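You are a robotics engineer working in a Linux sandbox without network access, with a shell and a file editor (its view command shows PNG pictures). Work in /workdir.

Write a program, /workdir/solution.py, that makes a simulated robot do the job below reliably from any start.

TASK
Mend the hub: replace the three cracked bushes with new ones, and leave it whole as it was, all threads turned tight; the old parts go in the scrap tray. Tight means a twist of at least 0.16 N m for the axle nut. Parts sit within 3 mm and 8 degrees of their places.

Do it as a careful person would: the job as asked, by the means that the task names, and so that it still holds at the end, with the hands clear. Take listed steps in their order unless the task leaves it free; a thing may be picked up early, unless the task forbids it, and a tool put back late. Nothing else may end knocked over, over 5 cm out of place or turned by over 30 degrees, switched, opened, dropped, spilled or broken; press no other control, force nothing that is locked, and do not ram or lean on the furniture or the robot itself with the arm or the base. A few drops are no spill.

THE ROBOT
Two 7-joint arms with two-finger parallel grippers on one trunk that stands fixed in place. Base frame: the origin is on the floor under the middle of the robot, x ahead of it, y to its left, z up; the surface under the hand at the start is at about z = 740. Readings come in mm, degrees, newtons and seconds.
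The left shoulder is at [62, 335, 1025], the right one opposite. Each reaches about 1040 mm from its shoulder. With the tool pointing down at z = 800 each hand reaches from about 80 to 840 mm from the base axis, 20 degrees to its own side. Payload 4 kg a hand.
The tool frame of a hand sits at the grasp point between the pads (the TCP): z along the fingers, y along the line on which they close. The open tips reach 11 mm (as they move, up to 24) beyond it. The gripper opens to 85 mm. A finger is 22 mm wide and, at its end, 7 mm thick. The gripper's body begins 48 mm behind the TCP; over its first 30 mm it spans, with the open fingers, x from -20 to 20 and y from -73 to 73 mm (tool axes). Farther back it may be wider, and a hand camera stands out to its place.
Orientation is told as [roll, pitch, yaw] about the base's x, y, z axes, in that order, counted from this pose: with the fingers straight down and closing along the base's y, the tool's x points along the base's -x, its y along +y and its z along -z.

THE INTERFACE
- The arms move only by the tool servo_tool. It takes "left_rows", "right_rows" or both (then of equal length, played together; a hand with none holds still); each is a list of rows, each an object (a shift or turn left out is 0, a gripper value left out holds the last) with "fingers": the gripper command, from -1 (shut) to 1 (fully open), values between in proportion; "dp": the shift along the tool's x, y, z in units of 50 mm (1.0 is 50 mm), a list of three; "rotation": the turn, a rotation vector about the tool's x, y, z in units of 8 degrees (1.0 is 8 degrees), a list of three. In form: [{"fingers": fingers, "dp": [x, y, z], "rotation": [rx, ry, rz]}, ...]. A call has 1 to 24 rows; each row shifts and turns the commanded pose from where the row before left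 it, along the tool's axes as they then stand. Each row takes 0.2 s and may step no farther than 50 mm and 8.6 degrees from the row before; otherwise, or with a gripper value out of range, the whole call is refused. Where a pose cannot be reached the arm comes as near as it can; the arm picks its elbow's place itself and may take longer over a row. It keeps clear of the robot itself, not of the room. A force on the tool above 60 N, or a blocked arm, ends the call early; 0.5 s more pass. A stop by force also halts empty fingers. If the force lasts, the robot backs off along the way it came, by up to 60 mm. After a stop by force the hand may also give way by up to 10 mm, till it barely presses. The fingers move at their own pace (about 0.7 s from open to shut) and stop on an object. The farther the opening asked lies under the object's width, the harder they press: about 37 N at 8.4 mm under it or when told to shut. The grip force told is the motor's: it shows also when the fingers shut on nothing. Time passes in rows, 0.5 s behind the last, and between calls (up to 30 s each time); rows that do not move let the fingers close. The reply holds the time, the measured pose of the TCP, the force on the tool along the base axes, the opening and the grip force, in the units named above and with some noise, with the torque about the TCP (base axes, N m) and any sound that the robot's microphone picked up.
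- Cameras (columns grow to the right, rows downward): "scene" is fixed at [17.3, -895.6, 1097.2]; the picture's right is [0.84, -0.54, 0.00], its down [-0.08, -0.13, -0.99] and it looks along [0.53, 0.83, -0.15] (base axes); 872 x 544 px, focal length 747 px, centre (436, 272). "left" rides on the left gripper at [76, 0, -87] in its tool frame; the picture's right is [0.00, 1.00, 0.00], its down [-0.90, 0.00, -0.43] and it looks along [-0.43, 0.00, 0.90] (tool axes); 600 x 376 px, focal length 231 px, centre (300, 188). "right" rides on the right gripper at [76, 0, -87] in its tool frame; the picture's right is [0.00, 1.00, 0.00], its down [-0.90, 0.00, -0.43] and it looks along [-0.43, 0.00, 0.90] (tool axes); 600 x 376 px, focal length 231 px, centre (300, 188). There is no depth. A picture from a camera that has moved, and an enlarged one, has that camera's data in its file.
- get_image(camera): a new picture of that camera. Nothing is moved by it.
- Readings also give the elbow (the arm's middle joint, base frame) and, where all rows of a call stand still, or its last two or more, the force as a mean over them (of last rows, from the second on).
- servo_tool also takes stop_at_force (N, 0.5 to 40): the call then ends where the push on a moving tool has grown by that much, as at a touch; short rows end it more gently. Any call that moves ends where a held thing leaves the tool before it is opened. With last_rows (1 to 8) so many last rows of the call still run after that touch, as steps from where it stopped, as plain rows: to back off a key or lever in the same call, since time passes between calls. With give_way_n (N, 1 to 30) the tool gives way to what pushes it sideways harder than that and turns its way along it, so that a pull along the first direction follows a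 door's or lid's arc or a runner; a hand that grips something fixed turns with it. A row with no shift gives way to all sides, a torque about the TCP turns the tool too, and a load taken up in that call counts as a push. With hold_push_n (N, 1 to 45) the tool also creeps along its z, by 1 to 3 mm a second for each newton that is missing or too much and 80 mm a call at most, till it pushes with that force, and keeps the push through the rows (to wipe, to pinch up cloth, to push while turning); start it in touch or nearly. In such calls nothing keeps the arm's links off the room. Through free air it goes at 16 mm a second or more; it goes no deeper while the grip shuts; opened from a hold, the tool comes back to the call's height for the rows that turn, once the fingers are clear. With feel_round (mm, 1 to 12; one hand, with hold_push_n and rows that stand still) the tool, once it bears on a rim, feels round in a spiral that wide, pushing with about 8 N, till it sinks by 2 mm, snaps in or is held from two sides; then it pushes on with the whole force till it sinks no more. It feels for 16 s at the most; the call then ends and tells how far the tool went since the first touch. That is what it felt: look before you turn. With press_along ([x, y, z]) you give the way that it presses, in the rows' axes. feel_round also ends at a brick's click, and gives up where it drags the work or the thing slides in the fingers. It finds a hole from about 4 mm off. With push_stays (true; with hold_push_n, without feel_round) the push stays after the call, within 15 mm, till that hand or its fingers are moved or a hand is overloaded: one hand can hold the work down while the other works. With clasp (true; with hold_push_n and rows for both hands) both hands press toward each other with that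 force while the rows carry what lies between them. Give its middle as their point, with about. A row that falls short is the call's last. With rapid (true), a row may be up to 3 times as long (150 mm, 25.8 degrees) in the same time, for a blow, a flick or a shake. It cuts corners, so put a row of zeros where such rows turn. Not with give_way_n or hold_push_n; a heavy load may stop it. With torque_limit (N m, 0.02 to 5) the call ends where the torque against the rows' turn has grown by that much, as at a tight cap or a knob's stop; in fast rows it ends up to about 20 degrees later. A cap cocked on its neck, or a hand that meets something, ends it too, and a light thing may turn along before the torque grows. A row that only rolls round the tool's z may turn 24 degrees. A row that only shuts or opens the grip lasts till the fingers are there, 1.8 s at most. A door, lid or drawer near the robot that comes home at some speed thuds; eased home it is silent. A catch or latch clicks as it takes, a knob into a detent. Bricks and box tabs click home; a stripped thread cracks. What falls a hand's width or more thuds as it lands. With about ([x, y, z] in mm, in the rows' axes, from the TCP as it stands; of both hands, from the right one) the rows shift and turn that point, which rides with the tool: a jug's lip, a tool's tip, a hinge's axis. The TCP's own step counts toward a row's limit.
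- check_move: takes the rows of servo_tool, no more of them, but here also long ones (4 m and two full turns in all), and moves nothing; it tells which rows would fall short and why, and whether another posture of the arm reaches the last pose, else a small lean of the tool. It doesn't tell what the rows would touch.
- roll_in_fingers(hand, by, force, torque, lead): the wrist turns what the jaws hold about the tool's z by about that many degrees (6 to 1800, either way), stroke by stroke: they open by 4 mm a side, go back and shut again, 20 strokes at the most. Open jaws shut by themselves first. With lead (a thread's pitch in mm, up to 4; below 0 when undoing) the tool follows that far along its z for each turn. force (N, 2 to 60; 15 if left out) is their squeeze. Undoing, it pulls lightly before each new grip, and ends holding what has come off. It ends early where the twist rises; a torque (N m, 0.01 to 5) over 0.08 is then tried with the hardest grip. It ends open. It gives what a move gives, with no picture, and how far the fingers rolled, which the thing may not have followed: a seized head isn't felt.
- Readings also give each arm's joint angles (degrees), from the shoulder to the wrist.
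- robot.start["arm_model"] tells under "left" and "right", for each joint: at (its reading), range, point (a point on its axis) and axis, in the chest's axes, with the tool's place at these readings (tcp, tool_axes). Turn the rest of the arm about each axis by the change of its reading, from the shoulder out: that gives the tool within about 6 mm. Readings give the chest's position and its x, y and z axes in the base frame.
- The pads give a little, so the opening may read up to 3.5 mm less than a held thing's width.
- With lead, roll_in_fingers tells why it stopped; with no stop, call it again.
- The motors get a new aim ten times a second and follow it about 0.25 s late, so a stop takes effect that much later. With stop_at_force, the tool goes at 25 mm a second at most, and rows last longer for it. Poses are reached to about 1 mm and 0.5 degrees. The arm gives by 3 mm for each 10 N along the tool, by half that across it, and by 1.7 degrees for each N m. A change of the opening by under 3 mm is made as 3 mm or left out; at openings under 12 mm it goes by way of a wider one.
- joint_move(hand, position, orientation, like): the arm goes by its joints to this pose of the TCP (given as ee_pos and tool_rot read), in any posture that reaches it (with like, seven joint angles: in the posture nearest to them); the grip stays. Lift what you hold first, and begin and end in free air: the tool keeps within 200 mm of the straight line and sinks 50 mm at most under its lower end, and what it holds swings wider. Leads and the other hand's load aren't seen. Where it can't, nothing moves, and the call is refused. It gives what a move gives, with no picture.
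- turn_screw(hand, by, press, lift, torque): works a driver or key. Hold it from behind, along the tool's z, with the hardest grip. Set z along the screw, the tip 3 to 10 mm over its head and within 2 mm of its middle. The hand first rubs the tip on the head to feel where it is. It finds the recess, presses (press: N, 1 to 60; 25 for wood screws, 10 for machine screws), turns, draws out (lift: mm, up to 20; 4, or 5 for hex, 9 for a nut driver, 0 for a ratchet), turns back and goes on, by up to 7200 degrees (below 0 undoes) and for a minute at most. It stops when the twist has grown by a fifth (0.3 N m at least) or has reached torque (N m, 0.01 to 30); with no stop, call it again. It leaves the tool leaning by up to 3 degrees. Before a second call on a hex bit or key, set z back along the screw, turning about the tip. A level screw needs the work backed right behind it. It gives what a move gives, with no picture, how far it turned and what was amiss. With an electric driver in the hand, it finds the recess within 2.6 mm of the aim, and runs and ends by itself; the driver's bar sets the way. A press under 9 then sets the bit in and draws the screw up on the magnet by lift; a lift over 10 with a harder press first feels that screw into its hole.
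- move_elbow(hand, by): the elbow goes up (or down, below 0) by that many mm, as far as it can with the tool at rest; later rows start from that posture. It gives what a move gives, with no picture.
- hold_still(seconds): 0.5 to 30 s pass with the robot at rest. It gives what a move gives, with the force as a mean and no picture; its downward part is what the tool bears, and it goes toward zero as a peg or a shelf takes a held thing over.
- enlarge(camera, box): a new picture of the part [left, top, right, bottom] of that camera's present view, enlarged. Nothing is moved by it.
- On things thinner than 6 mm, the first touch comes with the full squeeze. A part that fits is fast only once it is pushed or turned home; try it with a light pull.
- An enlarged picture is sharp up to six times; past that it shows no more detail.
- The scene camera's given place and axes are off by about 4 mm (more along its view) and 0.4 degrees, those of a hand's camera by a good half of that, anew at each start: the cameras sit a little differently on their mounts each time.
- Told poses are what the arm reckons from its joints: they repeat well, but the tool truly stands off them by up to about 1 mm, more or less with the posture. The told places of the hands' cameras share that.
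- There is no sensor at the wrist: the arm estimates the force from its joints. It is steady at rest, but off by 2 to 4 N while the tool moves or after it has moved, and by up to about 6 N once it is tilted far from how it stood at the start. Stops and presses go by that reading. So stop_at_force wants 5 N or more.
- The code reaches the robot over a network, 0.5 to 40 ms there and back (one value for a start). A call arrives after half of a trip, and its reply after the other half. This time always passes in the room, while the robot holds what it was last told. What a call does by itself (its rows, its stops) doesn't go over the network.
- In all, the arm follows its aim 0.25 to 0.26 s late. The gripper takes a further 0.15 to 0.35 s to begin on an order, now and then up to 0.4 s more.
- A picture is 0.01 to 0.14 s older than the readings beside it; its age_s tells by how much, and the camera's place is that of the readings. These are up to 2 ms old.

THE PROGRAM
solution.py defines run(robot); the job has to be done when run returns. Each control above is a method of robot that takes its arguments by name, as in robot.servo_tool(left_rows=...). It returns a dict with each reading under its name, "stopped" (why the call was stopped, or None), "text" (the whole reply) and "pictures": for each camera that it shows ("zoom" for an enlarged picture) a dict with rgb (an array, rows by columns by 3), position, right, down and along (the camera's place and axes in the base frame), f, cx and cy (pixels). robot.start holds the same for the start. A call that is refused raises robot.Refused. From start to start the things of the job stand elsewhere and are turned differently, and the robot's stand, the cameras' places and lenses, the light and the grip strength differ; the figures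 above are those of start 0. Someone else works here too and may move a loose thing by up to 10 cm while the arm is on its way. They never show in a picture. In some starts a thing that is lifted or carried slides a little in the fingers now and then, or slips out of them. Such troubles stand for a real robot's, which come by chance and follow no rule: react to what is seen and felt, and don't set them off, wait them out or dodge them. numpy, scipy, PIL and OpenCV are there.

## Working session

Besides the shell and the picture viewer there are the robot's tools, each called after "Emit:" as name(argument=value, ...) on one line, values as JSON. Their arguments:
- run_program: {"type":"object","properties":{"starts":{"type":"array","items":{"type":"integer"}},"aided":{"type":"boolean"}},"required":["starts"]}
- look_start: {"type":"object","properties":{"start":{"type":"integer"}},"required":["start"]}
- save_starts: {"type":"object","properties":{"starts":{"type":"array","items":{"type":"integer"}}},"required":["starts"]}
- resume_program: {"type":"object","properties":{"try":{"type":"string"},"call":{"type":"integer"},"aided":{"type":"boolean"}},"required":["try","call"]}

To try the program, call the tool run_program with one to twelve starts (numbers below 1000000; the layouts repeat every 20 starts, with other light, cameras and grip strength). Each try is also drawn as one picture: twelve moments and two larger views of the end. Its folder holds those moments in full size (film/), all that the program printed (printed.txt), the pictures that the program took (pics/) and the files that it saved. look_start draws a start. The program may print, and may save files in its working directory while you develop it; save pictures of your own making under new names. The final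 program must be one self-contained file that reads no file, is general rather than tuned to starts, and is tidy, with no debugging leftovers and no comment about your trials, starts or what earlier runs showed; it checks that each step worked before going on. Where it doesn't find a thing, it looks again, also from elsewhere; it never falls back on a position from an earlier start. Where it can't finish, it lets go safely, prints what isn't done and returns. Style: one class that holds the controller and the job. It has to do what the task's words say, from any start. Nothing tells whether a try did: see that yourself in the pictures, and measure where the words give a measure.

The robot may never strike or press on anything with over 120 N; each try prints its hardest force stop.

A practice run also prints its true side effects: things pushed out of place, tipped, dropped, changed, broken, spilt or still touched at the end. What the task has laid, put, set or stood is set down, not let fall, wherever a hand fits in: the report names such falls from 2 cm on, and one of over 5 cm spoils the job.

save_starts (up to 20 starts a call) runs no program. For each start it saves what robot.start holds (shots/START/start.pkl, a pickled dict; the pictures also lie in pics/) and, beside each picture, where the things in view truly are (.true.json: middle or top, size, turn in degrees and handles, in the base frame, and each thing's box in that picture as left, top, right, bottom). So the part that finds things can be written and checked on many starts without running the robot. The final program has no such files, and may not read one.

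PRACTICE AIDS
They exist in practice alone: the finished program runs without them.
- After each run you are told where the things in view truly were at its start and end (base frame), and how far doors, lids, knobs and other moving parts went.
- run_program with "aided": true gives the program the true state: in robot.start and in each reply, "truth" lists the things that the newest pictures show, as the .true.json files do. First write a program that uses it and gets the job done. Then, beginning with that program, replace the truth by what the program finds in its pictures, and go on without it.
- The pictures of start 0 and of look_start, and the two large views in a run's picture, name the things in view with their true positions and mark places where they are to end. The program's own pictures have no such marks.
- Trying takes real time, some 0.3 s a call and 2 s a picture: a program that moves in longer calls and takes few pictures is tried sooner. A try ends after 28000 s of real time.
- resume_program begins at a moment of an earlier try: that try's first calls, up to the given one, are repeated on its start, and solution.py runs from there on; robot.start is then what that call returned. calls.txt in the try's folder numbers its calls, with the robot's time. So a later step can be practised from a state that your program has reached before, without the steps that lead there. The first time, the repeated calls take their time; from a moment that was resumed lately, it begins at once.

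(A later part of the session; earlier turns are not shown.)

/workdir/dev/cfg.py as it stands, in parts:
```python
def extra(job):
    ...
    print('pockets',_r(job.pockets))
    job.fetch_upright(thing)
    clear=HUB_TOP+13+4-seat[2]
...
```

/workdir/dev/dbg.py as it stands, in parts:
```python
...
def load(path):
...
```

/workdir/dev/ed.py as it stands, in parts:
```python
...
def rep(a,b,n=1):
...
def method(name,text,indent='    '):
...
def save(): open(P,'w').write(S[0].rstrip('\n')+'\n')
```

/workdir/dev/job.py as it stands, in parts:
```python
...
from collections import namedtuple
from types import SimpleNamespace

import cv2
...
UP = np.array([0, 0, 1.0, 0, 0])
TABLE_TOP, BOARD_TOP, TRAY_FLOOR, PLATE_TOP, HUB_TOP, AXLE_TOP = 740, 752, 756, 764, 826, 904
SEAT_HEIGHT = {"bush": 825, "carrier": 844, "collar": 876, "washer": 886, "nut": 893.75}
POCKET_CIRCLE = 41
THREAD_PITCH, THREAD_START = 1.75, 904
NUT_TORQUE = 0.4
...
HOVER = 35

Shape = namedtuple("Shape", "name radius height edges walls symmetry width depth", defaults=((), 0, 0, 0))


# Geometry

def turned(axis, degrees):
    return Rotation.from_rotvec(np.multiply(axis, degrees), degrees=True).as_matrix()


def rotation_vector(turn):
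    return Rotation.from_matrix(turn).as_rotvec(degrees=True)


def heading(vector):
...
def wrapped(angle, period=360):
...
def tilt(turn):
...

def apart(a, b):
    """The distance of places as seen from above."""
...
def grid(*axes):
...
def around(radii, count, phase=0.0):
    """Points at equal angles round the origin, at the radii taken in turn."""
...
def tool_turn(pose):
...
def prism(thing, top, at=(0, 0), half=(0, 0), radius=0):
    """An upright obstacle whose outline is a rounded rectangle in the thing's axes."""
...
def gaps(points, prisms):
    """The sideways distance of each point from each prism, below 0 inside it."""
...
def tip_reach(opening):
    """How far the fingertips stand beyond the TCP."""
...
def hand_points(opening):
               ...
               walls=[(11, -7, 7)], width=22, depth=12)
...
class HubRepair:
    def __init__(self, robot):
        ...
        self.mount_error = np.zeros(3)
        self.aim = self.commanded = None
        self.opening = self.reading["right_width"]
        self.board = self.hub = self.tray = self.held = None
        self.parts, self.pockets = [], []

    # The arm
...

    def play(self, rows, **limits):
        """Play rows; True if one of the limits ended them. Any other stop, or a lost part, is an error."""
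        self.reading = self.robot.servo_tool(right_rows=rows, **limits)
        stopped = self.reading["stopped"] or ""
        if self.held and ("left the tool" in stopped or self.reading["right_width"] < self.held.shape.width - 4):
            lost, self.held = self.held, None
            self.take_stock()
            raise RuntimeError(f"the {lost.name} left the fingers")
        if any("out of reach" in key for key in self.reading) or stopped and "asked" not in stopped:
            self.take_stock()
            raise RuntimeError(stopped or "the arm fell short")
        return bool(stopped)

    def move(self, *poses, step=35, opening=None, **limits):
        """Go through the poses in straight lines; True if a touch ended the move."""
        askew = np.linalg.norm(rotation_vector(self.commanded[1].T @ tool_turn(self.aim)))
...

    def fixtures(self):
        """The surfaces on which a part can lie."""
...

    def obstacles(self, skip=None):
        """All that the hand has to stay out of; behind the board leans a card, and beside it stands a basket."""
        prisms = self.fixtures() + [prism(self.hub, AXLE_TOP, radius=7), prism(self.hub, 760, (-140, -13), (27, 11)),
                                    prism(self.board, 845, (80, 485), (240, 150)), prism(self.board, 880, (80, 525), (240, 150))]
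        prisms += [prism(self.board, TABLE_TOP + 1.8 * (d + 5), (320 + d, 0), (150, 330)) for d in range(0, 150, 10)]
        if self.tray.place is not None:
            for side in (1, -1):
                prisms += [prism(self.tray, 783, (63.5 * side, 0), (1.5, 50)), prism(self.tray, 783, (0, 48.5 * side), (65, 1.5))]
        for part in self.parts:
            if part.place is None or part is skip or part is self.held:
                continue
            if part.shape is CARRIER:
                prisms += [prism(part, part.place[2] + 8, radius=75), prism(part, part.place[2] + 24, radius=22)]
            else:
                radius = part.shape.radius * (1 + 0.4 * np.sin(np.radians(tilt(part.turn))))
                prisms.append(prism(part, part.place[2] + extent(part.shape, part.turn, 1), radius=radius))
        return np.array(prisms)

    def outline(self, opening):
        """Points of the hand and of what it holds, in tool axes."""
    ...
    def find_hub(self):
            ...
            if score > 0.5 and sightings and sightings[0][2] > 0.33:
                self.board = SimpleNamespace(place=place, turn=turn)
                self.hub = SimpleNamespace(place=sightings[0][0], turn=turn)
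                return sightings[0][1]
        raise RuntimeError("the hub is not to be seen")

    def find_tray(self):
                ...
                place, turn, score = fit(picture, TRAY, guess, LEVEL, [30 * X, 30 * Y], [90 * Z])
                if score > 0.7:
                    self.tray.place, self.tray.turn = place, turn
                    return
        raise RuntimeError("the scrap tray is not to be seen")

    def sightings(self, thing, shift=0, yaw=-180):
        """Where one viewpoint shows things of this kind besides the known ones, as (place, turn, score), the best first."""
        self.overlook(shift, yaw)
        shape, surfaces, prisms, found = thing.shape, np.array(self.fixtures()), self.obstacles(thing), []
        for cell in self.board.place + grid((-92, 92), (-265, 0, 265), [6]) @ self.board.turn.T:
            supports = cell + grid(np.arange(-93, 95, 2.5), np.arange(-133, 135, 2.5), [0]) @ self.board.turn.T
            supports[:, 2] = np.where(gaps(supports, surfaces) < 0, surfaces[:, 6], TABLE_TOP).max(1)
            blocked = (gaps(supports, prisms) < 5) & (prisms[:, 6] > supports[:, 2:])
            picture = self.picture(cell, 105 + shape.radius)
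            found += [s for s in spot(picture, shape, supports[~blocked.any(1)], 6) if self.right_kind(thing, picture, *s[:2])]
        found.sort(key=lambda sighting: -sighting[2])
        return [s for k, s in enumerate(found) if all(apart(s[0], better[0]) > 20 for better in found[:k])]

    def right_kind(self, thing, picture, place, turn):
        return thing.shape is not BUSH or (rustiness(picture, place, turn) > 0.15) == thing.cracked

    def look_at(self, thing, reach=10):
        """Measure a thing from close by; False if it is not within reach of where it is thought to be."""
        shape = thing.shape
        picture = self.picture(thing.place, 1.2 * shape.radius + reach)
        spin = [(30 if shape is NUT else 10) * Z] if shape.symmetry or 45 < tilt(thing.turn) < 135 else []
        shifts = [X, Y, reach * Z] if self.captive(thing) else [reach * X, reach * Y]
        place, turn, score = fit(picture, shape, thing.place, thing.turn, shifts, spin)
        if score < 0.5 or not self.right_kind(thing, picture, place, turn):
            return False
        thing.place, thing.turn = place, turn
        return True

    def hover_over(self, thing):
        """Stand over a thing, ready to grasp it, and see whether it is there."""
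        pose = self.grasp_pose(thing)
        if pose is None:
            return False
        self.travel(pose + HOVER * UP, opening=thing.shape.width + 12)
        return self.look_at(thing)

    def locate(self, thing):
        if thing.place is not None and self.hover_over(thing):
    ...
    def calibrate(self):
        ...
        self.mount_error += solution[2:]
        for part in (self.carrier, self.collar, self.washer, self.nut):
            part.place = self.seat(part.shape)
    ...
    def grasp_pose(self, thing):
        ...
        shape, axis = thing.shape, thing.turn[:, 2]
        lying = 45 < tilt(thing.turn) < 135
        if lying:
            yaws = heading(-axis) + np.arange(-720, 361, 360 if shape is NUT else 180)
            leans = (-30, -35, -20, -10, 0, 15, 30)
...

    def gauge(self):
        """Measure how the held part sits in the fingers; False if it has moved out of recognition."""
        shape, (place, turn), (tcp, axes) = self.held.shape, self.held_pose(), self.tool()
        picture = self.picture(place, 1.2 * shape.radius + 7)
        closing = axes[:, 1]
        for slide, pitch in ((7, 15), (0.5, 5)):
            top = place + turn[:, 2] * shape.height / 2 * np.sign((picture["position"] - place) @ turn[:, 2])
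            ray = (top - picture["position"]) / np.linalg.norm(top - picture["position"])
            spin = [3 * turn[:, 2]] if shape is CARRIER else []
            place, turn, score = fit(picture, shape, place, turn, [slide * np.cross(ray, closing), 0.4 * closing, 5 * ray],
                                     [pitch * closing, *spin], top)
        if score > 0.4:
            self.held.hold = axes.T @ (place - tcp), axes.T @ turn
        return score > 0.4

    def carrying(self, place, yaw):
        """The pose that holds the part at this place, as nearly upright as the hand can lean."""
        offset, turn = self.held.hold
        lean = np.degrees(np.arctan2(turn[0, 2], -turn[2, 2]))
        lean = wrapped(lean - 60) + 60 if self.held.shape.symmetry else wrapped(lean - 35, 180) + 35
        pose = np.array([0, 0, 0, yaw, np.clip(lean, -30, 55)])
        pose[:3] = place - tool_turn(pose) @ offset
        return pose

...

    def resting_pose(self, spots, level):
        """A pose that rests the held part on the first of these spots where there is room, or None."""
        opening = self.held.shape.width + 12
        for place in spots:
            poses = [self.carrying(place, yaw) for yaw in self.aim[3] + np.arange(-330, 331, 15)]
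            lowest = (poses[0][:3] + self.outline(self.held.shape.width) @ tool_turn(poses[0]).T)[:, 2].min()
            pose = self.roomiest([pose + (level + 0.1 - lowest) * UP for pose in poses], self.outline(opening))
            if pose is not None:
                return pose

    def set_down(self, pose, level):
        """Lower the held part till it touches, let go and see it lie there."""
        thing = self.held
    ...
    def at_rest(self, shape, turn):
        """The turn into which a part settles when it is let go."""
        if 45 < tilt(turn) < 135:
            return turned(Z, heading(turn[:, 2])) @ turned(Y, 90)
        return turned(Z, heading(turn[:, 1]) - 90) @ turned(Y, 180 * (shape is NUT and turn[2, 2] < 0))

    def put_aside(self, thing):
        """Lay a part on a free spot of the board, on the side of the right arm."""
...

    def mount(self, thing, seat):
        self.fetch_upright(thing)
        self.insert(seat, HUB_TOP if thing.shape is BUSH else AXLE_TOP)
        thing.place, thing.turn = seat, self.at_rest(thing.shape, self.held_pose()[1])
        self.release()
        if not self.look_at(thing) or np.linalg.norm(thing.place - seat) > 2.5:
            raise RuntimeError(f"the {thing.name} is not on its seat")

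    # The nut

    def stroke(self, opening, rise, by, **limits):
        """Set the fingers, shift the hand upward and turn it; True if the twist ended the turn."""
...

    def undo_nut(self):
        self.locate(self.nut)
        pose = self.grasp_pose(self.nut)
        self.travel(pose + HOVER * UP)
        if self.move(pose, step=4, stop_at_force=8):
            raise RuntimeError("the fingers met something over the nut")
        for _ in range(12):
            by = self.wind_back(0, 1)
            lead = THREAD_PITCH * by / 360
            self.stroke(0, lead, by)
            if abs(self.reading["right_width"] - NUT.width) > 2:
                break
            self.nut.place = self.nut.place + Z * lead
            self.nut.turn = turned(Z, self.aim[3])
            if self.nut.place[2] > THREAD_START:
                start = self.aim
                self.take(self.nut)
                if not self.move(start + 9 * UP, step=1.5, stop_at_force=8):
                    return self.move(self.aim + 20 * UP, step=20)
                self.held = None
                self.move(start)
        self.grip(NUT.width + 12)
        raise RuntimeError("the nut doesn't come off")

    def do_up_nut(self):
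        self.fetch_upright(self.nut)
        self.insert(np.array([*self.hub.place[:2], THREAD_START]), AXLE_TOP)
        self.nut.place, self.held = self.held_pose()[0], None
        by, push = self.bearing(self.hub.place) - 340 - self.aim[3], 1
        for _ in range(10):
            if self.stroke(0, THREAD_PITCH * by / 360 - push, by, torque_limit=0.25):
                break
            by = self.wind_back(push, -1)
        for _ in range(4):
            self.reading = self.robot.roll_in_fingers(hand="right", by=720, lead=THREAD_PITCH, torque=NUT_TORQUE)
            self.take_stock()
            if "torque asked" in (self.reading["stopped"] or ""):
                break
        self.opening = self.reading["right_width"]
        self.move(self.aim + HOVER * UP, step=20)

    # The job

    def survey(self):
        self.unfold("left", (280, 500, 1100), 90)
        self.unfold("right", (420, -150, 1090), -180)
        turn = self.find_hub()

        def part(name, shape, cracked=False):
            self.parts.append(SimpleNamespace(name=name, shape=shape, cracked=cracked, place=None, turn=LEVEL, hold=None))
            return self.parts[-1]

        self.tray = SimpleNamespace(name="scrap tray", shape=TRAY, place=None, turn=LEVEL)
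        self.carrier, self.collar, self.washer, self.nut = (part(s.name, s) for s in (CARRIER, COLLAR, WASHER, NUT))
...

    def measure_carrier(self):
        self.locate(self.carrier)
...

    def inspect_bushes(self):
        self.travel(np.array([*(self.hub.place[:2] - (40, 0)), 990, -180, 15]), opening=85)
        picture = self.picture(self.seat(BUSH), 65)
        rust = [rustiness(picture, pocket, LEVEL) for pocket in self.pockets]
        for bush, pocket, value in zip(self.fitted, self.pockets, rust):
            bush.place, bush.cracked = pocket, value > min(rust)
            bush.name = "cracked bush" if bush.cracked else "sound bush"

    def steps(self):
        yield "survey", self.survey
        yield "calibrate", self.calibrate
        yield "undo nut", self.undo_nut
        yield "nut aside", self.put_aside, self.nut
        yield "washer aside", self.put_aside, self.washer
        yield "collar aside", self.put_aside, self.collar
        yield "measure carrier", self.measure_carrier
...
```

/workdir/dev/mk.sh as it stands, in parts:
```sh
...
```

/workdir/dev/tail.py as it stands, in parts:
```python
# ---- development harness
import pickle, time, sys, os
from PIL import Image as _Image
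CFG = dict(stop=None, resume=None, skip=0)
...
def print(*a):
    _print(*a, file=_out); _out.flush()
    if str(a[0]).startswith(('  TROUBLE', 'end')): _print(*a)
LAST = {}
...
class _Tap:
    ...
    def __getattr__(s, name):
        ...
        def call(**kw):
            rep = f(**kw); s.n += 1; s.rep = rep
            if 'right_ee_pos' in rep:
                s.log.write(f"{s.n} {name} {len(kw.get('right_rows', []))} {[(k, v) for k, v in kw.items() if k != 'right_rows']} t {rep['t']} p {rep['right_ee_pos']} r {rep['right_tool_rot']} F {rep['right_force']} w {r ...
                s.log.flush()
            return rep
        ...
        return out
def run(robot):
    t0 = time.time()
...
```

Emit:
resume_program(try="018_start15", call=141, aided=true)

```text
start 15: the program ran to its end; ended at 358 s after 56 calls; force stops 0; side effects: rh bush is still touched; picture: runs/022_start15/film.png
truly, at the start (base frame, mm): damper bush middle [692.0, 162.0, 754.0], turned 0.0 degrees; damper bush middle [721.0, -178.0, 765.0], turned -160.0 degrees; damper bush middle [633.0, 152.0, 753.0], turned 74.0 degrees; sprocket carrier middle [603.0, -145.0, 844.0], turned -90.0 degrees; axle collar middle [603.0, -145.0, 876.0], turned -90.0 degrees; thick washer middle [603.0, -145.0, 886.0], turned -90.0 degrees; axle nut middle [603.0, -145.0, 894.0], turned -90.0 degrees; scrap top [507.0, 32.0, 756.0], turned -38.0 degrees; scrap tray middle [507.0, 32.0, 767.0], turned -38.0 degrees
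truly, at the end (base frame, mm): damper bush middle [692.0, 162.0, 754.0], turned 0.0 degrees; damper bush middle [629.0, -115.0, 850.0], turned 110.0 degrees; damper bush middle [633.0, 152.0, 753.0], turned 74.0 degrees; damper bush middle [574.0, -174.0, 825.0], turned -90.0 degrees; sprocket carrier middle [629.0, -337.0, 776.0], turned -90.0 degrees; axle collar middle [530.0, -269.0, 760.0], turned 46.0 degrees; thick washer middle [485.0, -312.0, 754.0], turned -89.0 degrees; axle nut middle [459.0, -256.0, 758.0], turned 134.0 degrees; cracked bush middle [511.0, 30.0, 769.0], turned -90.0 degrees; cracked bush middle [483.0, 53.0, 769.0], turned 180.0 degrees; cracked bush middle [540.0, 7.0, 769.0], turned -75.0 degrees; scrap top [508.0, 32.0, 756.0], turned -38.0 degrees; rear hub middle [603.0, -145.0, 828.0], turned -90.0 degrees; rear hub board middle [578.0, -145.0, 750.0], turned -90.0 degrees; scrap tray middle [508.0, 32.0, 767.0], turned -38.0 degrees; rear hub leaflet middle [872.0, -59.0, 873.0], turned -93.0 degrees
end call 197 t 358.1 real 85
```

```bash
cd /workdir; grep -v "fit#" runs/022*/dev.txt | cut -c1-420
```

```text
pockets [[632.5, -115.6, 825.0], [574.5, -115.7, 825.0], [574.6, -173.7, 825.0], [632.6, -173.6, 825.0]]
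      hold [0.1, 0.0, 26.3] pitch -0.3 -> [0.3, 0.2, 29.8] pitch -0.3
    touch#157 in extra dz 15.5 F [-0.3, -2.4, -0.2]
>> feel (0, 0) pos [-0.7, -0.6, -0.7] rot [0.5, 0.9, -119.4] F [1.0, -0.1, -1.3] dt 9.6 [('left_mean force', [-0.56, -0.83, 0.93]), ('right_mean force', [-1.41, -3.22, 5.88]), ('the right tool went since the first touch', [-0.9, -0.9, 0.2]), ('stopped in row 2 (right hand)', 'it sank and bears again, or is held from two sides; the commanded pose is now the measured one')]
      hold [0.3, 0.2, 29.8] pitch -0.3 -> [0.1, 0.2, 30.2] pitch -0.4
    touch#163 in extra dz 16.4 F [-0.4, -2.8, -1.3]
>> feel (0, 1.5) pos [1.7, 2.5, 5.4] rot [0.2, -0.2, -120.1] F [-1.3, 0.7, 1.0] dt 8.7 [('left_mean force', [-1.09, -0.56, 1.02]), ('right_mean force', [-1.94, -4.61, 5.78]), ('the right tool went since the first touch', [1.5, 1.6, -7.0]), ('stopped in row 2 (right hand)', 'it sank and bears again, or is held from two sides; the commanded pose is now the measured one')]
      hold [0.1, 0.2, 30.2] pitch -0.4 -> [-1.9, 0.5, 29.6] pitch 11.4
    touch#169 in extra dz 16.9 F [-0.3, -3.5, -0.6]
>> feel (2.5, -1) pos [0.5, 0.2, -1.1] rot [0.6, 11.2, -119.6] F [-0.1, -0.5, -0.5] dt 12.2 [('left_mean force', [-0.95, -0.78, 0.96]), ('right_mean force', [0.32, -3.61, 5.17]), ('the right tool went since the first touch', [-2.9, 1.1, -14.1]), ('stopped in row 2 (right hand)', 'it sank and bears again, or is held from two sides; the commanded pose is now the measured one')]
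      hold [-1.9, 0.5, 29.6] pitch 11.4 -> [-2.0, 0.4, 29.4] pitch 12.6
    touch#175 in extra dz 16.6 F [0.5, -2.4, -0.2]
>> feel (-3.5, -1) pos [-0.7, -1.3, -1.2] rot [0.3, 11.3, -121.1] F [0.7, -0.2, 2.0] dt 12.0 [('left_mean force', [-0.74, -0.84, 1.23]), ('right_mean force', [0.04, -1.92, 5.38]), ('the right tool went since the first touch', [2.6, 0.2, -13.6]), ('stopped in row 2 (right hand)', 'it sank and bears again, or is held from two sides; the commanded pose is now the measured one')]
      hold [-2.0, 0.4, 29.4] pitch 12.6 -> [-1.2, 0.4, 28.8] pitch 7.9
>> give (0, 0) pos [0.1, 0.4, 11.7] rot [0.1, 7.8, -120.1] F [0.3, 0.4, 0.4] dt 2.1 [('stopped in row 9 (right hand)', "the force on the tool changed by as much as was asked; the commanded pose now lies on the row's line, as far along as the tool got")]
      hold [-1.2, 0.4, 28.8] pitch 7.9 -> [-1.4, 0.4, 29.2] pitch 7.9
>> give (0, 1.5) pos [0.8, 2.6, 12.6] rot [0.3, 8.5, -120.1] F [-1.7, 0.0, 2.0] dt 2.1 [('stopped in row 8 (right hand)', "the force on the tool changed by as much as was asked; the commanded pose now lies on the row's line, as far along as the tool got")]
      hold [-1.4, 0.4, 29.2] pitch 7.9 -> [-1.0, 0.5, 28.9] pitch 7.8
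>> give (2.5, -1) pos [3.1, -1.1, 13.0] rot [0.2, 7.1, -119.8] F [-1.0, 1.3, 0.6] dt 2.0 [('stopped in row 8 (right hand)', "the force on the tool changed by as much as was asked; the commanded pose now lies on the row's line, as far along as the tool got")]
      hold [-1.0, 0.5, 28.9] pitch 7.8 -> [-1.2, 0.4, 28.6] pitch 7.9
>> give (-3.5, -1) pos [-3.0, 0.2, 13.0] rot [0.0, 8.0, -119.8] F [-0.2, 1.3, 2.5] dt 1.9 [('stopped in row 7 (right hand)', "the force on the tool changed by as much as was asked; the commanded pose now lies on the row's line, as far along as the tool got")]
end call 197 t 358.1 real 85
```

```bash
cd /workdir/dev; python3 - <<'E'
from ed import *
method('play','''
    def play(self, rows, **limits):
        """Play rows; True if one of the limits ended them. Any other stop, or a lost part, is an error."""
        self.reading = self.robot.servo_tool(right_rows=rows, **limits)
        stopped = self.reading["stopped"] or ""
        if self.held and ("left the tool" in stopped or self.reading["right_width"] < self.held.shape.width - 4):
            lost, self.held = self.held, None
            raise RuntimeError(f"the {lost.name} left the fingers")
        if any("out of reach" in key for key in self.reading):
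            self.cramped = True
            raise RuntimeError("the arm fell short")
        if stopped and "asked" not in stopped and "feel_round" not in limits:
            raise RuntimeError(stopped)
        return bool(stopped)
''')
rep('''        self.aim = self.commanded = None
''','''        self.aim = self.commanded = None
        self.cramped = False
''')
rep('self.parts, self.pockets = [], []','self.parts, self.pockets, self.blocked = [], [], []')
method('fixtures','''
    def surfaces(self, skip=None):
        """What a part can lie on, besides the table."""
        prisms = [prism(self.board, BOARD_TOP, half=(160, 280)), prism(self.hub, PLATE_TOP, half=(75, 75)),
                  prism(self.hub, HUB_TOP, radius=71)]
        if self.tray.place is not None:
            prisms.append(prism(self.tray, TRAY_FLOOR, half=(63, 48)))
        if self.carrier in self.known_parts(skip):
            prisms.append(prism(self.carrier, self.carrier.place[2] + 3.2, radius=75))
        return prisms

    def known_parts(self, skip=None):
        return [part for part in self.parts if part.place is not None and part is not skip and part is not self.held]
''')
method('obstacles','''
    def obstacles(self, skip=None):
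        """All that the hand has to stay out of; behind the board leans a card, and beside it stands a basket."""
        prisms = self.surfaces(skip) + self.blocked
        prisms += [prism(self.hub, AXLE_TOP, radius=7), prism(self.hub, 760, (-140, -13), (27, 11)),
                   prism(self.board, 845, (80, 485), (240, 150)), prism(self.board, 880, (80, 525), (240, 150))]
        prisms += [prism(self.board, TABLE_TOP + 1.8 * (d + 5), (320 + d, 0), (150, 330)) for d in range(0, 150, 10)]
        if self.tray.place is not None:
            for side in (1, -1):
                prisms += [prism(self.tray, 783, (63.5 * side, 0), (1.5, 50)), prism(self.tray, 783, (0, 48.5 * side), (65, 1.5))]
        for part in self.known_parts(skip):
            if part.shape is CARRIER:
                prisms += [prism(part, part.place[2] + 9, at, radius=7) for at in around(40.8, 4, 45)]
                prisms.append(prism(part, part.place[2] + 24, radius=22))
            else:
                radius = part.shape.radius * (1 + 0.4 * np.sin(np.radians(tilt(part.turn))))
                prisms.append(prism(part, part.place[2] + extent(part.shape, part.turn, 1), radius=radius))
        return np.array(prisms)
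''')
rep('np.array(self.fixtures())','np.array(self.surfaces(thing))')
rep('''Shape = namedtuple("Shape", "name radius height edges walls symmetry width depth", defaults=((), 0, 0, 0))
''','''Shape = namedtuple("Shape", "name radius height edges walls symmetry width depth", defaults=((), 0, 0, 0))


@dataclass(eq=False)
class Thing:
    """What is known of a thing; hold is its place and turn in the tool's axes while it is in the fingers."""
    name: str
    shape: Shape = None
    place: np.ndarray = None
    turn: np.ndarray = field(default_factory=LEVEL.copy)
    hold: tuple = None
    cracked: bool = False
''')
rep('from types import SimpleNamespace\n','from dataclasses import dataclass, field\n')
rep('''        self.board = self.hub = self.tray = self.held = None
        self.parts, self.pockets, self.blocked = [], [], []
''','''        self.board = self.hub = self.held = None
        self.tray = Thing("scrap tray", TRAY)
        self.stack = self.carrier, self.collar, self.washer, self.nut = [Thing(s.name, s) for s in (CARRIER, COLLAR, WASHER, NUT)]
        self.spares = [Thing("new bush", BUSH) for _ in range(3)]
        self.fitted = [Thing("old bush", BUSH) for _ in range(4)]
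        self.parts = self.stack + self.spares + self.fitted
        self.pockets, self.blocked = [], []
''')
rep('''                self.board = SimpleNamespace(place=place, turn=turn)
                self.hub = SimpleNamespace(place=sightings[0][0], turn=turn)
                return sightings[0][1]
''','''                self.board, self.hub = Thing("board", BOARD, place, turn), Thing("hub", None, sightings[0][0], turn)
                self.carrier.turn = sightings[0][1]
                for part in self.stack:
                    part.place = self.seat(part.shape)
                return
''')
rep('for part in (self.carrier, self.collar, self.washer, self.nut):','for part in self.stack:')
rep('''                if score > 0.7:
                    self.tray.place, self.tray.turn = place, turn
                    return
        raise RuntimeError("the scrap tray is not to be seen")
''','''                if score > 0.7:
                    return self.shift_tray(place, turn)
        raise RuntimeError("the scrap tray is not to be seen")

    def shift_tray(self, place, turn):
        """Note where the tray now stands; what lies in it has gone along."""
        spin = turned(Z, wrapped(heading(turn[:, 0]) - heading(self.tray.turn[:, 0]), 180))
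        for part in filter(self.in_tray, self.known_parts()):
            part.place, part.turn = place + spin @ (part.place - self.tray.place), spin @ part.turn
        self.tray.place, self.tray.turn = place, spin @ self.tray.turn

    def tray_stands(self):
        """Whether the tray, seen from close by, is still where it was."""
        place, turn, score = fit(self.picture(), TRAY, self.tray.place, self.tray.turn, [6 * X, 6 * Y], [4 * Z])
        if score > 0.5:
            self.shift_tray(place, turn)
        return score > 0.5

    def in_tray(self, thing):
        return self.tray.place is not None and (np.abs((thing.place - self.tray.place) @ self.tray.turn) < (55, 40, 12)).all()
''')
method('look_at','''
    def look_at(self, thing, reach=10):
        """Measure a thing from close by; False if it is not within reach of where it is thought to be."""
        shape = thing.shape
        picture = self.picture(thing.place, 1.2 * shape.radius + reach)
        spin = [(30 if shape is NUT else 10) * Z] if shape.symmetry or lying(thing.turn) else []
        shifts = [X, Y, reach * Z] if self.captive(thing) else [reach * X, reach * Y]
        place, turn, score = fit(picture, shape, thing.place, thing.turn, shifts, spin)
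        if score < (0.5 if thing.cracked else 0.6) or not self.right_kind(thing, picture, place, turn):
            return False
        thing.place, thing.turn = place, turn
        return True
''')
rep('''def apart(a, b):''','''def lying(turn):
    return 45 < tilt(turn) < 135


def apart(a, b):''')
method('hover_over','''
    def hover_over(self, thing):
        """Stand over a thing, ready to grasp it if there is room, and see whether it is there."""
        pose = self.grasp_pose(thing)
        if pose is None:
            pose = self.within_reach(np.array([*(thing.place + 70 * Z), self.bearing(thing.place) - 180, 0]))
        self.travel(pose + HOVER * UP, opening=thing.shape.width + 12)
        return self.look_at(thing)
''')
method('locate','''
    def locate(self, thing, seat=None):
        """Find a thing where it was last, on the seat for which it was bound, or anywhere else; end hovering over it."""
        if thing.place is not None and self.hover_over(thing):
            return
        if seat is not None and thing.hold:
            thing.place, thing.turn = seat, self.at_rest(thing.shape, LEVEL)
            if self.hover_over(thing):
                return
        thing.place = None
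        self.find_tray()
        for shift, yaw in ((0, -180), (170, -180), (-170, -180), (0, -90), (0, -270)):
            for thing.place, thing.turn, score in self.sightings(thing, shift, yaw)[:3]:
                if score > 0.5 and self.hover_over(thing):
                    return
            thing.place = None
        raise RuntimeError(f"the {thing.name} is not to be found")
''')
rep('''        lying = 45 < tilt(thing.turn) < 135
        if lying:
''','''        if lying(thing.turn):
''')
rep('''            if lying:
''','''            if lying(thing.turn):
''')
method('pick_up','''
    def reach_for(self, thing):
        """From hovering over a thing, bring the open fingers down around it."""
        pose = self.grasp_pose(thing)
        if pose is None:
            raise RuntimeError(f"there is no room to grasp the {thing.name}")
        self.travel(pose + HOVER * UP)
        flat = thing.shape is WASHER and not self.captive(thing)
        if self.move(pose + 6 * UP, step=5, stop_at_force=8):
            raise RuntimeError(f"the fingers met something over the {thing.name}")
        if self.move(pose - 4 * flat * UP, step=2, stop_at_force=6) and flat:
            self.move(self.aim + 1.5 * UP)

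    def pick_up(self, thing):
        self.reach_for(thing)
        self.grip(0)
        if not thing.shape.width - 3.5 < self.reading["right_width"] < 2 * thing.shape.radius + 3:
            self.grip(thing.shape.width + 12)
            raise RuntimeError(f"the fingers missed the {thing.name}")
        self.take(thing)
        self.move(self.aim + HOVER * UP, step=20)
''')
method('gauge','''
    def gauge(self):
        """Measure how the held part sits in the fingers; False if it has moved out of recognition."""
        shape, (place, turn), (tcp, axes) = self.held.shape, self.held_pose(), self.tool()
        picture = self.picture(place, 1.2 * shape.radius + 9)
        closing, fits = axes[:, 1], []
        for pitch in (0, 30, -30, 60, -60, 90):
            pivot = tcp + axes[:, 2] * (tip_reach(shape.width) - shape.depth / 2)
            found = pivot + turned(closing, pitch) @ (place - pivot), turned(closing, pitch) @ turn
            for slide, swing in ((7, 15), (0.5, 5)):
                axis = found[1][:, 2]
                top = found[0] + axis * shape.height / 2 * np.sign((picture["position"] - found[0]) @ axis)
                ray = (top - picture["position"]) / np.linalg.norm(top - picture["position"])
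                found = fit(picture, shape, *found[:2], [slide * np.cross(ray, closing), 0.4 * closing, 5 * ray],
                            [swing * closing] + [3 * axis] * (shape is CARRIER), top)
            fits.append(found)
            if found[2] > 0.6:
                break
        place, turn, score = max(fits, key=lambda f: f[2])
        if score > 0.45:
            self.held.hold = axes.T @ (place - tcp), axes.T @ turn
        return score > 0.45
''')
method('release','''
    def release(self, level):
        """Let go of the held part, which then rests with its underside at this level."""
        thing, (place, turn), self.held = self.held, self.held_pose(), None
        thing.turn = self.at_rest(thing.shape, turn)
        thing.place = np.array([*place[:2], level - extent(thing.shape, thing.turn, -1)])
        self.grip(thing.shape.width + 12)
        self.move(self.aim + HOVER * UP, step=20)
''')
method('resting_pose','''
    def resting_pose(self, spots, level):
        """A pose that rests the held part on the first of these spots where there is room."""
        width = self.held.shape.width
        for place in spots[:60]:
            poses = [self.carrying(place, yaw) for yaw in self.aim[3] + np.arange(-330, 331, 15)]
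            lowest = (poses[0][:3] + self.outline(width) @ tool_turn(poses[0]).T)[:, 2].min()
            pose = self.roomiest([pose + (level + 0.1 - lowest) * UP for pose in poses], self.outline(width + 12))
            if pose is not None:
                return pose
        raise RuntimeError(f"there is no free spot for the {self.held.name}")
''')
method('set_down','''
    def set_down(self, spots, level):
        """Lower the held part onto one of the spots till it touches, and let go."""
        self.travel(self.resting_pose(spots, level) + HOVER * UP)
        leeway = 7 if self.gauge() else 25
        pose = self.resting_pose(spots, level)
        self.travel(pose + HOVER * UP)
        self.move(pose + 8 * UP, step=5, stop_at_force=8) or self.move(pose - 6 * UP, step=1.5, stop_at_force=6)
        if self.aim[2] > pose[2] + leeway:
            self.blocked.append(prism(Thing("spot", place=self.held_pose()[0]), level + 28, radius=self.held.shape.radius))
            self.move(self.aim + HOVER * UP, step=20)
            raise RuntimeError(f"something is in the way of the {self.held.name}")
        self.release(level)
''')
rep('''        if 45 < tilt(turn) < 135:
            return turned(Z, heading(turn[:, 2]))''','''        if lying(turn):
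            return turned(Z, heading(turn[:, 2]))''')
method('put_aside','''
    def lay_on_board(self):
        """Set the held part down on a free spot of the board, on the side of the right arm."""
        shape, prisms = self.held.shape, self.obstacles()
        x, y = 146 - shape.radius, 266 - shape.radius
        spots = self.board.place + grid(np.arange(-x, x, 12), np.arange(-y, y, 12), [0]) @ self.board.turn.T
        free = gaps(spots, prisms[prisms[:, 6] > BOARD_TOP]).min(1) - shape.radius
        wish = self.hub.place + self.board.turn @ ((20, -190, 0) if shape is CARRIER else (-150, -110, 0))
        order = np.argsort(apart(spots, wish) - 10 * np.minimum(free, 36))
        self.set_down(spots[order][free[order] > 8], BOARD_TOP)
''')
method('scrap','''
    def lay_in_tray(self):
        def spots():
            prisms = self.obstacles()
            places = self.tray.place + grid((-36, 36, 0, -18, 18), (0, 22, -22), [0]) @ self.tray.turn.T
            return places[gaps(places, prisms[prisms[:, 6] > TRAY_FLOOR]).min(1) > BUSH.radius + 4]

        self.travel(self.resting_pose(spots(), TRAY_FLOOR) + 2 * HOVER * UP)
        if not self.tray_stands():
            return self.find_tray()
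        self.set_down(spots(), TRAY_FLOOR)
''')
method('insert','''
    def seating_pose(self, seat):
        """A pose that holds the part upright on its seat, or None."""
        shape, yaws = self.held.shape, self.aim[3] + np.arange(-330, 331, 15)
        if shape is CARRIER:
            pins = (tool_turn(self.carrying(seat, 0)) @ self.held.hold[1])[:, 0]
            yaws = heading(self.pockets[0] - self.hub.place) - 45 - heading(pins) + np.arange(-720, 361, 90)
        poses = [self.carrying(seat, yaw) for yaw in yaws]
        if abs(poses[0][4]) > 20:
            return None
        return self.roomiest(poses, hand_points(shape.width + 12) - 3 * Z)

    def insert(self, seat):
        """Bring the held part down onto its seat; False if it first needs a new grip."""
        shape = self.held.shape
        clear = (HUB_TOP if shape is BUSH else AXLE_TOP) + shape.height / 2 + 4 - seat[2]
        pose = self.seating_pose(seat)
        for nudge in ((0, 0), (0, 0), *around(1.4, 4), *around(2.6, 6, 30)):
            if pose is None:
                return False
            self.travel(pose + (clear + 10) * UP)
            pose = self.seating_pose(seat + (*nudge, 0)) if self.gauge() else None
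            if pose is None:
                return False
            self.travel(pose + (clear + 3) * UP)
            self.settle(pose + clear * UP)
            self.move(pose - 4 * UP, step=1.5, stop_at_force=6)
            if self.held_pose()[0][2] > seat[2] + 3 and shape is not WASHER:
                self.play([{"dp": [0, 0, 0]}] * 2, hold_push_n=8, feel_round=3)
                self.take_stock()
            if self.held_pose()[0][2] < seat[2] + 3:
                return True
            self.move(self.aim + (pose[2] + clear + 10 - self.aim[2]) * UP, step=10)
        return False
''')
method('fetch_upright','''
    def bring(self, thing, arrived, deliver, seat=None):
        """Look for a thing, pick it up and deliver it, till it is seen to have arrived."""
        for _ in range(7):
            if self.held is not thing:
                self.locate(thing, seat)
                if arrived(thing):
                    return
                self.pick_up(thing)
            deliver()
        raise RuntimeError(f"the {thing.name} doesn't get to its place")

    def put_aside(self, thing):
        self.bring(thing, lambda part: apart(part.place, self.hub.place) > 75 + part.shape.radius, self.lay_on_board)

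    def scrap(self, bush):
        self.bring(bush, self.in_tray, self.lay_in_tray)
''')
method('mount','''
    def mount(self, thing, seat):
        """Put a part on its seat; one that lies, or sits badly in the fingers, is first stood on a free spot."""
        def deliver():
            if self.insert(seat):
                self.release(seat[2] - thing.shape.height / 2)
            else:
                self.lay_on_board()

        self.bring(thing, lambda part: self.captive(part) and apart(part.place, seat) < 3 and part.place[2] < seat[2] + 2.5, deliver, seat)
''')
method('undo_nut','''
    def undo_nut(self):
        """Turn the nut off, trying it with a light pull once it should be free."""
        if self.held:
            return
        self.locate(self.nut)
        if not self.captive(self.nut):
            return
        self.reach_for(self.nut)
        for _ in range(12):
            by = self.wind_back(0, 1)
            lead = THREAD_PITCH * by / 360
            self.stroke(0, lead, by)
            if abs(self.reading["right_width"] - NUT.width) > 2:
                break
            self.nut.place = np.minimum(self.nut.place + Z * lead, (np.inf, np.inf, THREAD_START + 0.1))
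            self.nut.turn = turned(Z, self.aim[3])
            if self.nut.place[2] > THREAD_START:
                start = self.aim
                self.take(self.nut)
                if not self.move(start + 9 * UP, step=1.5, stop_at_force=8):
                    return self.move(self.aim + 20 * UP, step=20)
                self.held = None
                self.move(start)
        self.grip(NUT.width + 12)
        raise RuntimeError("the nut doesn't come off")
''')
method('do_up_nut','''
    def do_up_nut(self):
        """Run the nut down with long strokes, tighten it to the torque and see that it bears on the washer."""
        self.mount(self.nut, np.array([*self.hub.place[:2], THREAD_START]))
        self.reach_for(self.nut)
        push = 0
        for _ in range(10):
            by, push = self.wind_back(push, -1), 1
            if self.stroke(0, THREAD_PITCH * by / 360 - push, by, torque_limit=0.25):
                break
        for _ in range(3):
            self.reading = self.robot.roll_in_fingers(hand="right", by=720, lead=THREAD_PITCH, torque=NUT_TORQUE)
            tight = "torque asked" in (self.reading["stopped"] or "")
            if tight:
                break
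        self.take_stock()
        self.opening, self.nut.place = self.reading["right_width"], self.seat(NUT)
        self.move(self.aim + HOVER * UP, step=20)
        self.locate(self.nut)
        down = self.captive(self.nut) and self.nut.place[2] < SEAT_HEIGHT["nut"] + 2
        if tight and not down:
            self.undo_nut()
        if not (tight and down):
            raise RuntimeError("the nut is not tight on the washer")
''')
method('survey','''
    def survey(self):
        self.unfold("left", (280, 500, 1100), 90)
        self.unfold("right", (420, -150, 1090), -180)
        self.find_hub()
        self.find_tray()
        for spare, (place, turn, score) in zip(self.spares, self.sightings(self.spares[0])):
            if score > 0.65:
                spare.place, spare.turn = place, turn
''')
method('measure_carrier','''
    def take_off_carrier(self):
        """The carrier's pins tell where the pockets are."""
        if not self.pockets:
            self.locate(self.carrier)
            self.pockets = [self.seat(BUSH, at) for at in around(POCKET_CIRCLE, 4, 45 + heading(self.carrier.turn[:, 0]))]
        self.put_aside(self.carrier)
''')
method('inspect_bushes','''
    def inspect_bushes(self):
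        """Tell the three cracked bushes from the sound one by their rusty colour."""
        for yaw in (-180, -90, -270):
            pose = np.array([*self.hub.place[:2], 990, yaw, 15])
            self.travel(pose - np.pad(40 * tool_turn(pose)[:2, 0], (0, 3)), opening=85)
            picture = self.picture(self.seat(BUSH), 65)
            rust = np.array([rustiness(picture, pocket, LEVEL) for pocket in self.pockets])
            cracked = rust > rust.min() + 0.08
            if cracked.sum() == 3:
                for bush, bush.place, bush.cracked in zip(self.fitted, self.pockets, cracked):
                    bush.name = "cracked bush" if bush.cracked else "sound bush"
                return
        raise RuntimeError("the cracked bushes can't be told from the sound one")
''')
method('steps','''
    def replace_bush(self, number):
        pocket = [pocket for pocket, bush in zip(self.pockets, self.fitted) if bush.cracked][number]
        self.mount(self.spares[number], pocket)

    def scrap_bush(self, number):
        self.scrap([bush for bush in self.fitted if bush.cracked][number])

    def steps(self):
        """The job as (what it is called, the method, its arguments)."""
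        return [("find the things", self.survey),
                ("measure the axle", self.calibrate),
                ("undo the nut", self.undo_nut),
                *[(f"lay the {part.name} aside", self.put_aside, part) for part in (self.nut, self.washer, self.collar)],
                ("take the carrier off", self.take_off_carrier),
                ("inspect the bushes", self.inspect_bushes),
                *[(f"scrap cracked bush {k + 1}", self.scrap_bush, k) for k in range(3)],
                *[(f"fit new bush {k + 1}", self.replace_bush, k) for k in range(3)],
                *[(f"put the {part.name} back", self.put_back, part) for part in (self.carrier, self.collar, self.washer)],
                ("tighten the nut", self.do_up_nut),
                *[(f"see cracked bush {k + 1} in the tray", self.scrap_bush, k) for k in range(3)]]

    def put_back(self, part):
        self.mount(part, self.seat(part.shape))

    def recover(self):
        """After trouble, go on from where the hand is; an arm that fell short is first brought into a fresh posture."""
        self.take_stock()
        if self.cramped:
            self.cramped = False
            high = self.within_reach(self.aim + max(1010 - self.aim[2], 0) * UP)
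            with suppress(RuntimeError):
                self.move(self.within_reach(self.aim + HOVER * UP), high)
            self.unfold("right", (420, -150, 1090), -180)

    def attempt(self, name, action, *arguments):
        """Carry out a step, beginning anew after trouble; True once it has worked."""
        for _ in range(6):
            try:
                self.recover() if _ else None
                action(*arguments)
                return True
            except (RuntimeError, self.robot.Refused) as trouble:
                print(f"Trying to {name}: {trouble}")
        return False

    def run(self):
        steps = self.steps()
        while steps and self.attempt(*steps[0]):
            steps.pop(0)
        if self.held and not self.attempt("let go", self.lay_on_board):
            print(f"The {self.held.name} is still in the fingers.")
        self.attempt("withdraw", self.overlook)
        print("Not done: " + "; ".join(step[0] for step in steps) if steps else "The hub is mended.")


def run(robot):
    HubRepair(robot).run()
''')
rep('from dataclasses import','from contextlib import suppress\nfrom dataclasses import')
save()
E
python3 - <<'E'
import re
s=open('/workdir/dev/tail.py').read()
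i=s.index('def run(robot):')
s=s[:i]+'''    def attempt(self, name, action, *args):
        k = LAST['k'] = LAST.get('k', -1) + 1
        if k < CFG['skip']: return True
        state = {a: b for a, b in self.__dict__.items() if a != 'robot'}; state.update(n=self.robot.n, k=k)
        state['reading'] = {a: b for a, b in self.reading.items() if a != 'pictures'}
        with open(f'state{k}.pkl', 'wb') as f: _Pickler(f).dump(state)
        if k == CFG['stop']:
            if 'extra' in CFG: CFG['extra'](self)
            raise _Stop
        print(f"== {k} {name} call {self.robot.n} t {self.reading['t']} real {time.time() - LAST['t0']:.0f}")
        out = super().attempt(name, action, *args)
        if k == 1: print('  mount', _r(self.mount_error, 2), 'hub', _r(self.hub.place, 2))
        return out
class _Stop(Exception): pass
class _Pickler(pickle.Pickler):
    def persistent_id(s, o):
        if isinstance(o, Shape): return o.name.upper()
        if o is Thing: return 'Thing'
class _Unpickler(pickle.Unpickler):
    def persistent_load(s, n): return globals()[n]
def run(robot):
    LAST['t0'] = time.time()
    if CFG['resume']:
        job = Dev.__new__(Dev); job.robot = _Tap(robot)
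        state = _Unpickler(open(CFG['resume'], 'rb')).load()
        job.robot.n = state.pop('n'); CFG['skip'] = state.pop('k')
        job.__dict__.update(state)
        if 'patch' in CFG: CFG['patch'](job)
    else: job = Dev(_Tap(robot))
    try: job.run()
    except _Stop: pass
    finally:
        print(f"end call {job.robot.n} t {job.reading['t']} real {time.time() - LAST['t0']:.0f}")
        pickle.dump(LAST, open('fits.pkl', 'wb'))
'''
s=s.replace("if str(a[0]).startswith(('  TROUBLE', 'end')): _print(*a)","if str(a[0]).startswith(('Try', 'end', 'Not', 'The')): _print(*a, '#', LAST.get('n'))")
s=s.replace("rep = f(**kw); s.n += 1; s.rep = rep","rep = f(**kw); s.n += 1; s.rep = rep; LAST['n'] = s.n")
s=s.replace("{rep['stopped'] or ''}\\n","{(rep['stopped'] or '')[:110]} {[v for k, v in rep.items() if 'sound' in k or 'heard' in k] or ''}\\n")
s=s.replace("import pickle, time, sys, os","import pickle, time, sys, os\nfrom types import SimpleNamespace")
open('/workdir/dev/tail.py','w').write(s)
E
cat >> tail.py <<'E'
Thing.__reduce__ = lambda s: (Thing, (s.name,), s.__dict__)
E
echo "" > cfg.py; ./mk.sh tail.py; cd ..; python3 -m pyflakes dev/job.py 2>/dev/null; python3 - <<'E'
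import runpy,pickle,os,io
os.chdir('/tmp')
g=runpy.run_path('/workdir/solution.py')
t=g['Thing']('a',g['BUSH']); f=io.BytesIO(); g['_Pickler'](f).dump([t,t]); f.seek(0)
o=g['_Unpickler'](f).load(); print(o[0].name,o[0].shape.name,o[0] is o[1])
E
```

```text
1111 solution.py
a bush True
```

Emit:
run_program(starts=[15], aided=true)

```text
start 15: the program ran to its end; ended at 478 s after 307 calls; force stops 0; side effects: none; picture: runs/023_start15/film.png
truly, at the start (base frame, mm): damper bush middle [692.0, 162.0, 754.0], turned 0.0 degrees; damper bush middle [721.0, -178.0, 765.0], turned -160.0 degrees; damper bush middle [633.0, 152.0, 753.0], turned 74.0 degrees; sprocket carrier middle [603.0, -145.0, 844.0], turned -90.0 degrees; axle collar middle [603.0, -145.0, 876.0], turned -90.0 degrees; thick washer middle [603.0, -145.0, 886.0], turned -90.0 degrees; axle nut middle [603.0, -145.0, 894.0], turned -90.0 degrees; scrap top [507.0, 32.0, 756.0], turned -38.0 degrees; scrap tray middle [507.0, 32.0, 767.0], turned -38.0 degrees
truly, at the end (base frame, mm): damper bush middle [694.0, 193.0, 754.0], turned -7.0 degrees; damper bush middle [632.0, -116.0, 825.0], turned 111.0 degrees; damper bush middle [574.0, -116.0, 825.0], turned -78.0 degrees; damper bush middle [574.0, -174.0, 825.0], turned -90.0 degrees; sprocket carrier middle [639.0, -339.0, 776.0], turned -90.0 degrees; axle collar middle [529.0, -270.0, 760.0], turned 45.0 degrees; thick washer middle [483.0, -313.0, 754.0], turned -120.0 degrees; axle nut middle [455.0, -255.0, 758.0], turned 134.0 degrees; cracked bush middle [508.0, 33.0, 769.0], turned -90.0 degrees; cracked bush middle [479.0, 55.0, 769.0], turned 180.0 degrees; cracked bush middle [536.0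, 8.0, 769.0], turned -75.0 degrees; scrap top [508.0, 32.0, 756.0], turned -38.0 degrees; rear hub middle [603.0, -145.0, 828.0], turned -90.0 degrees; rear hub board middle [578.0, -145.0, 750.0], turned -90.0 degrees; scrap tray middle [508.0, 32.0, 767.0], turned -38.0 degrees; rear hub leaflet middle [872.0, -59.0, 873.0], turned -93.0 degrees
Trying to fit new bush 3: the fingers missed the new bush # 223
Trying to fit new bush 3: there is no room to grasp the new bush # 297
Trying to fit new bush 3: there is no room to grasp the new bush # 299
Trying to fit new bush 3: there is no room to grasp the new bush # 301
Trying to fit new bush 3: there is no room to grasp the new bush # 303
Trying to fit new bush 3: there is no room to grasp the new bush # 305
Not done: fit new bush 3; put the carrier back; put the collar back; put the washer back; tighten the nut; see cracked bush 1 in the tray; see cracked bush 2 in the tray; see cracked bush 3 in the tray # 307
end call 307 t 478.1 real 424 # 307
```

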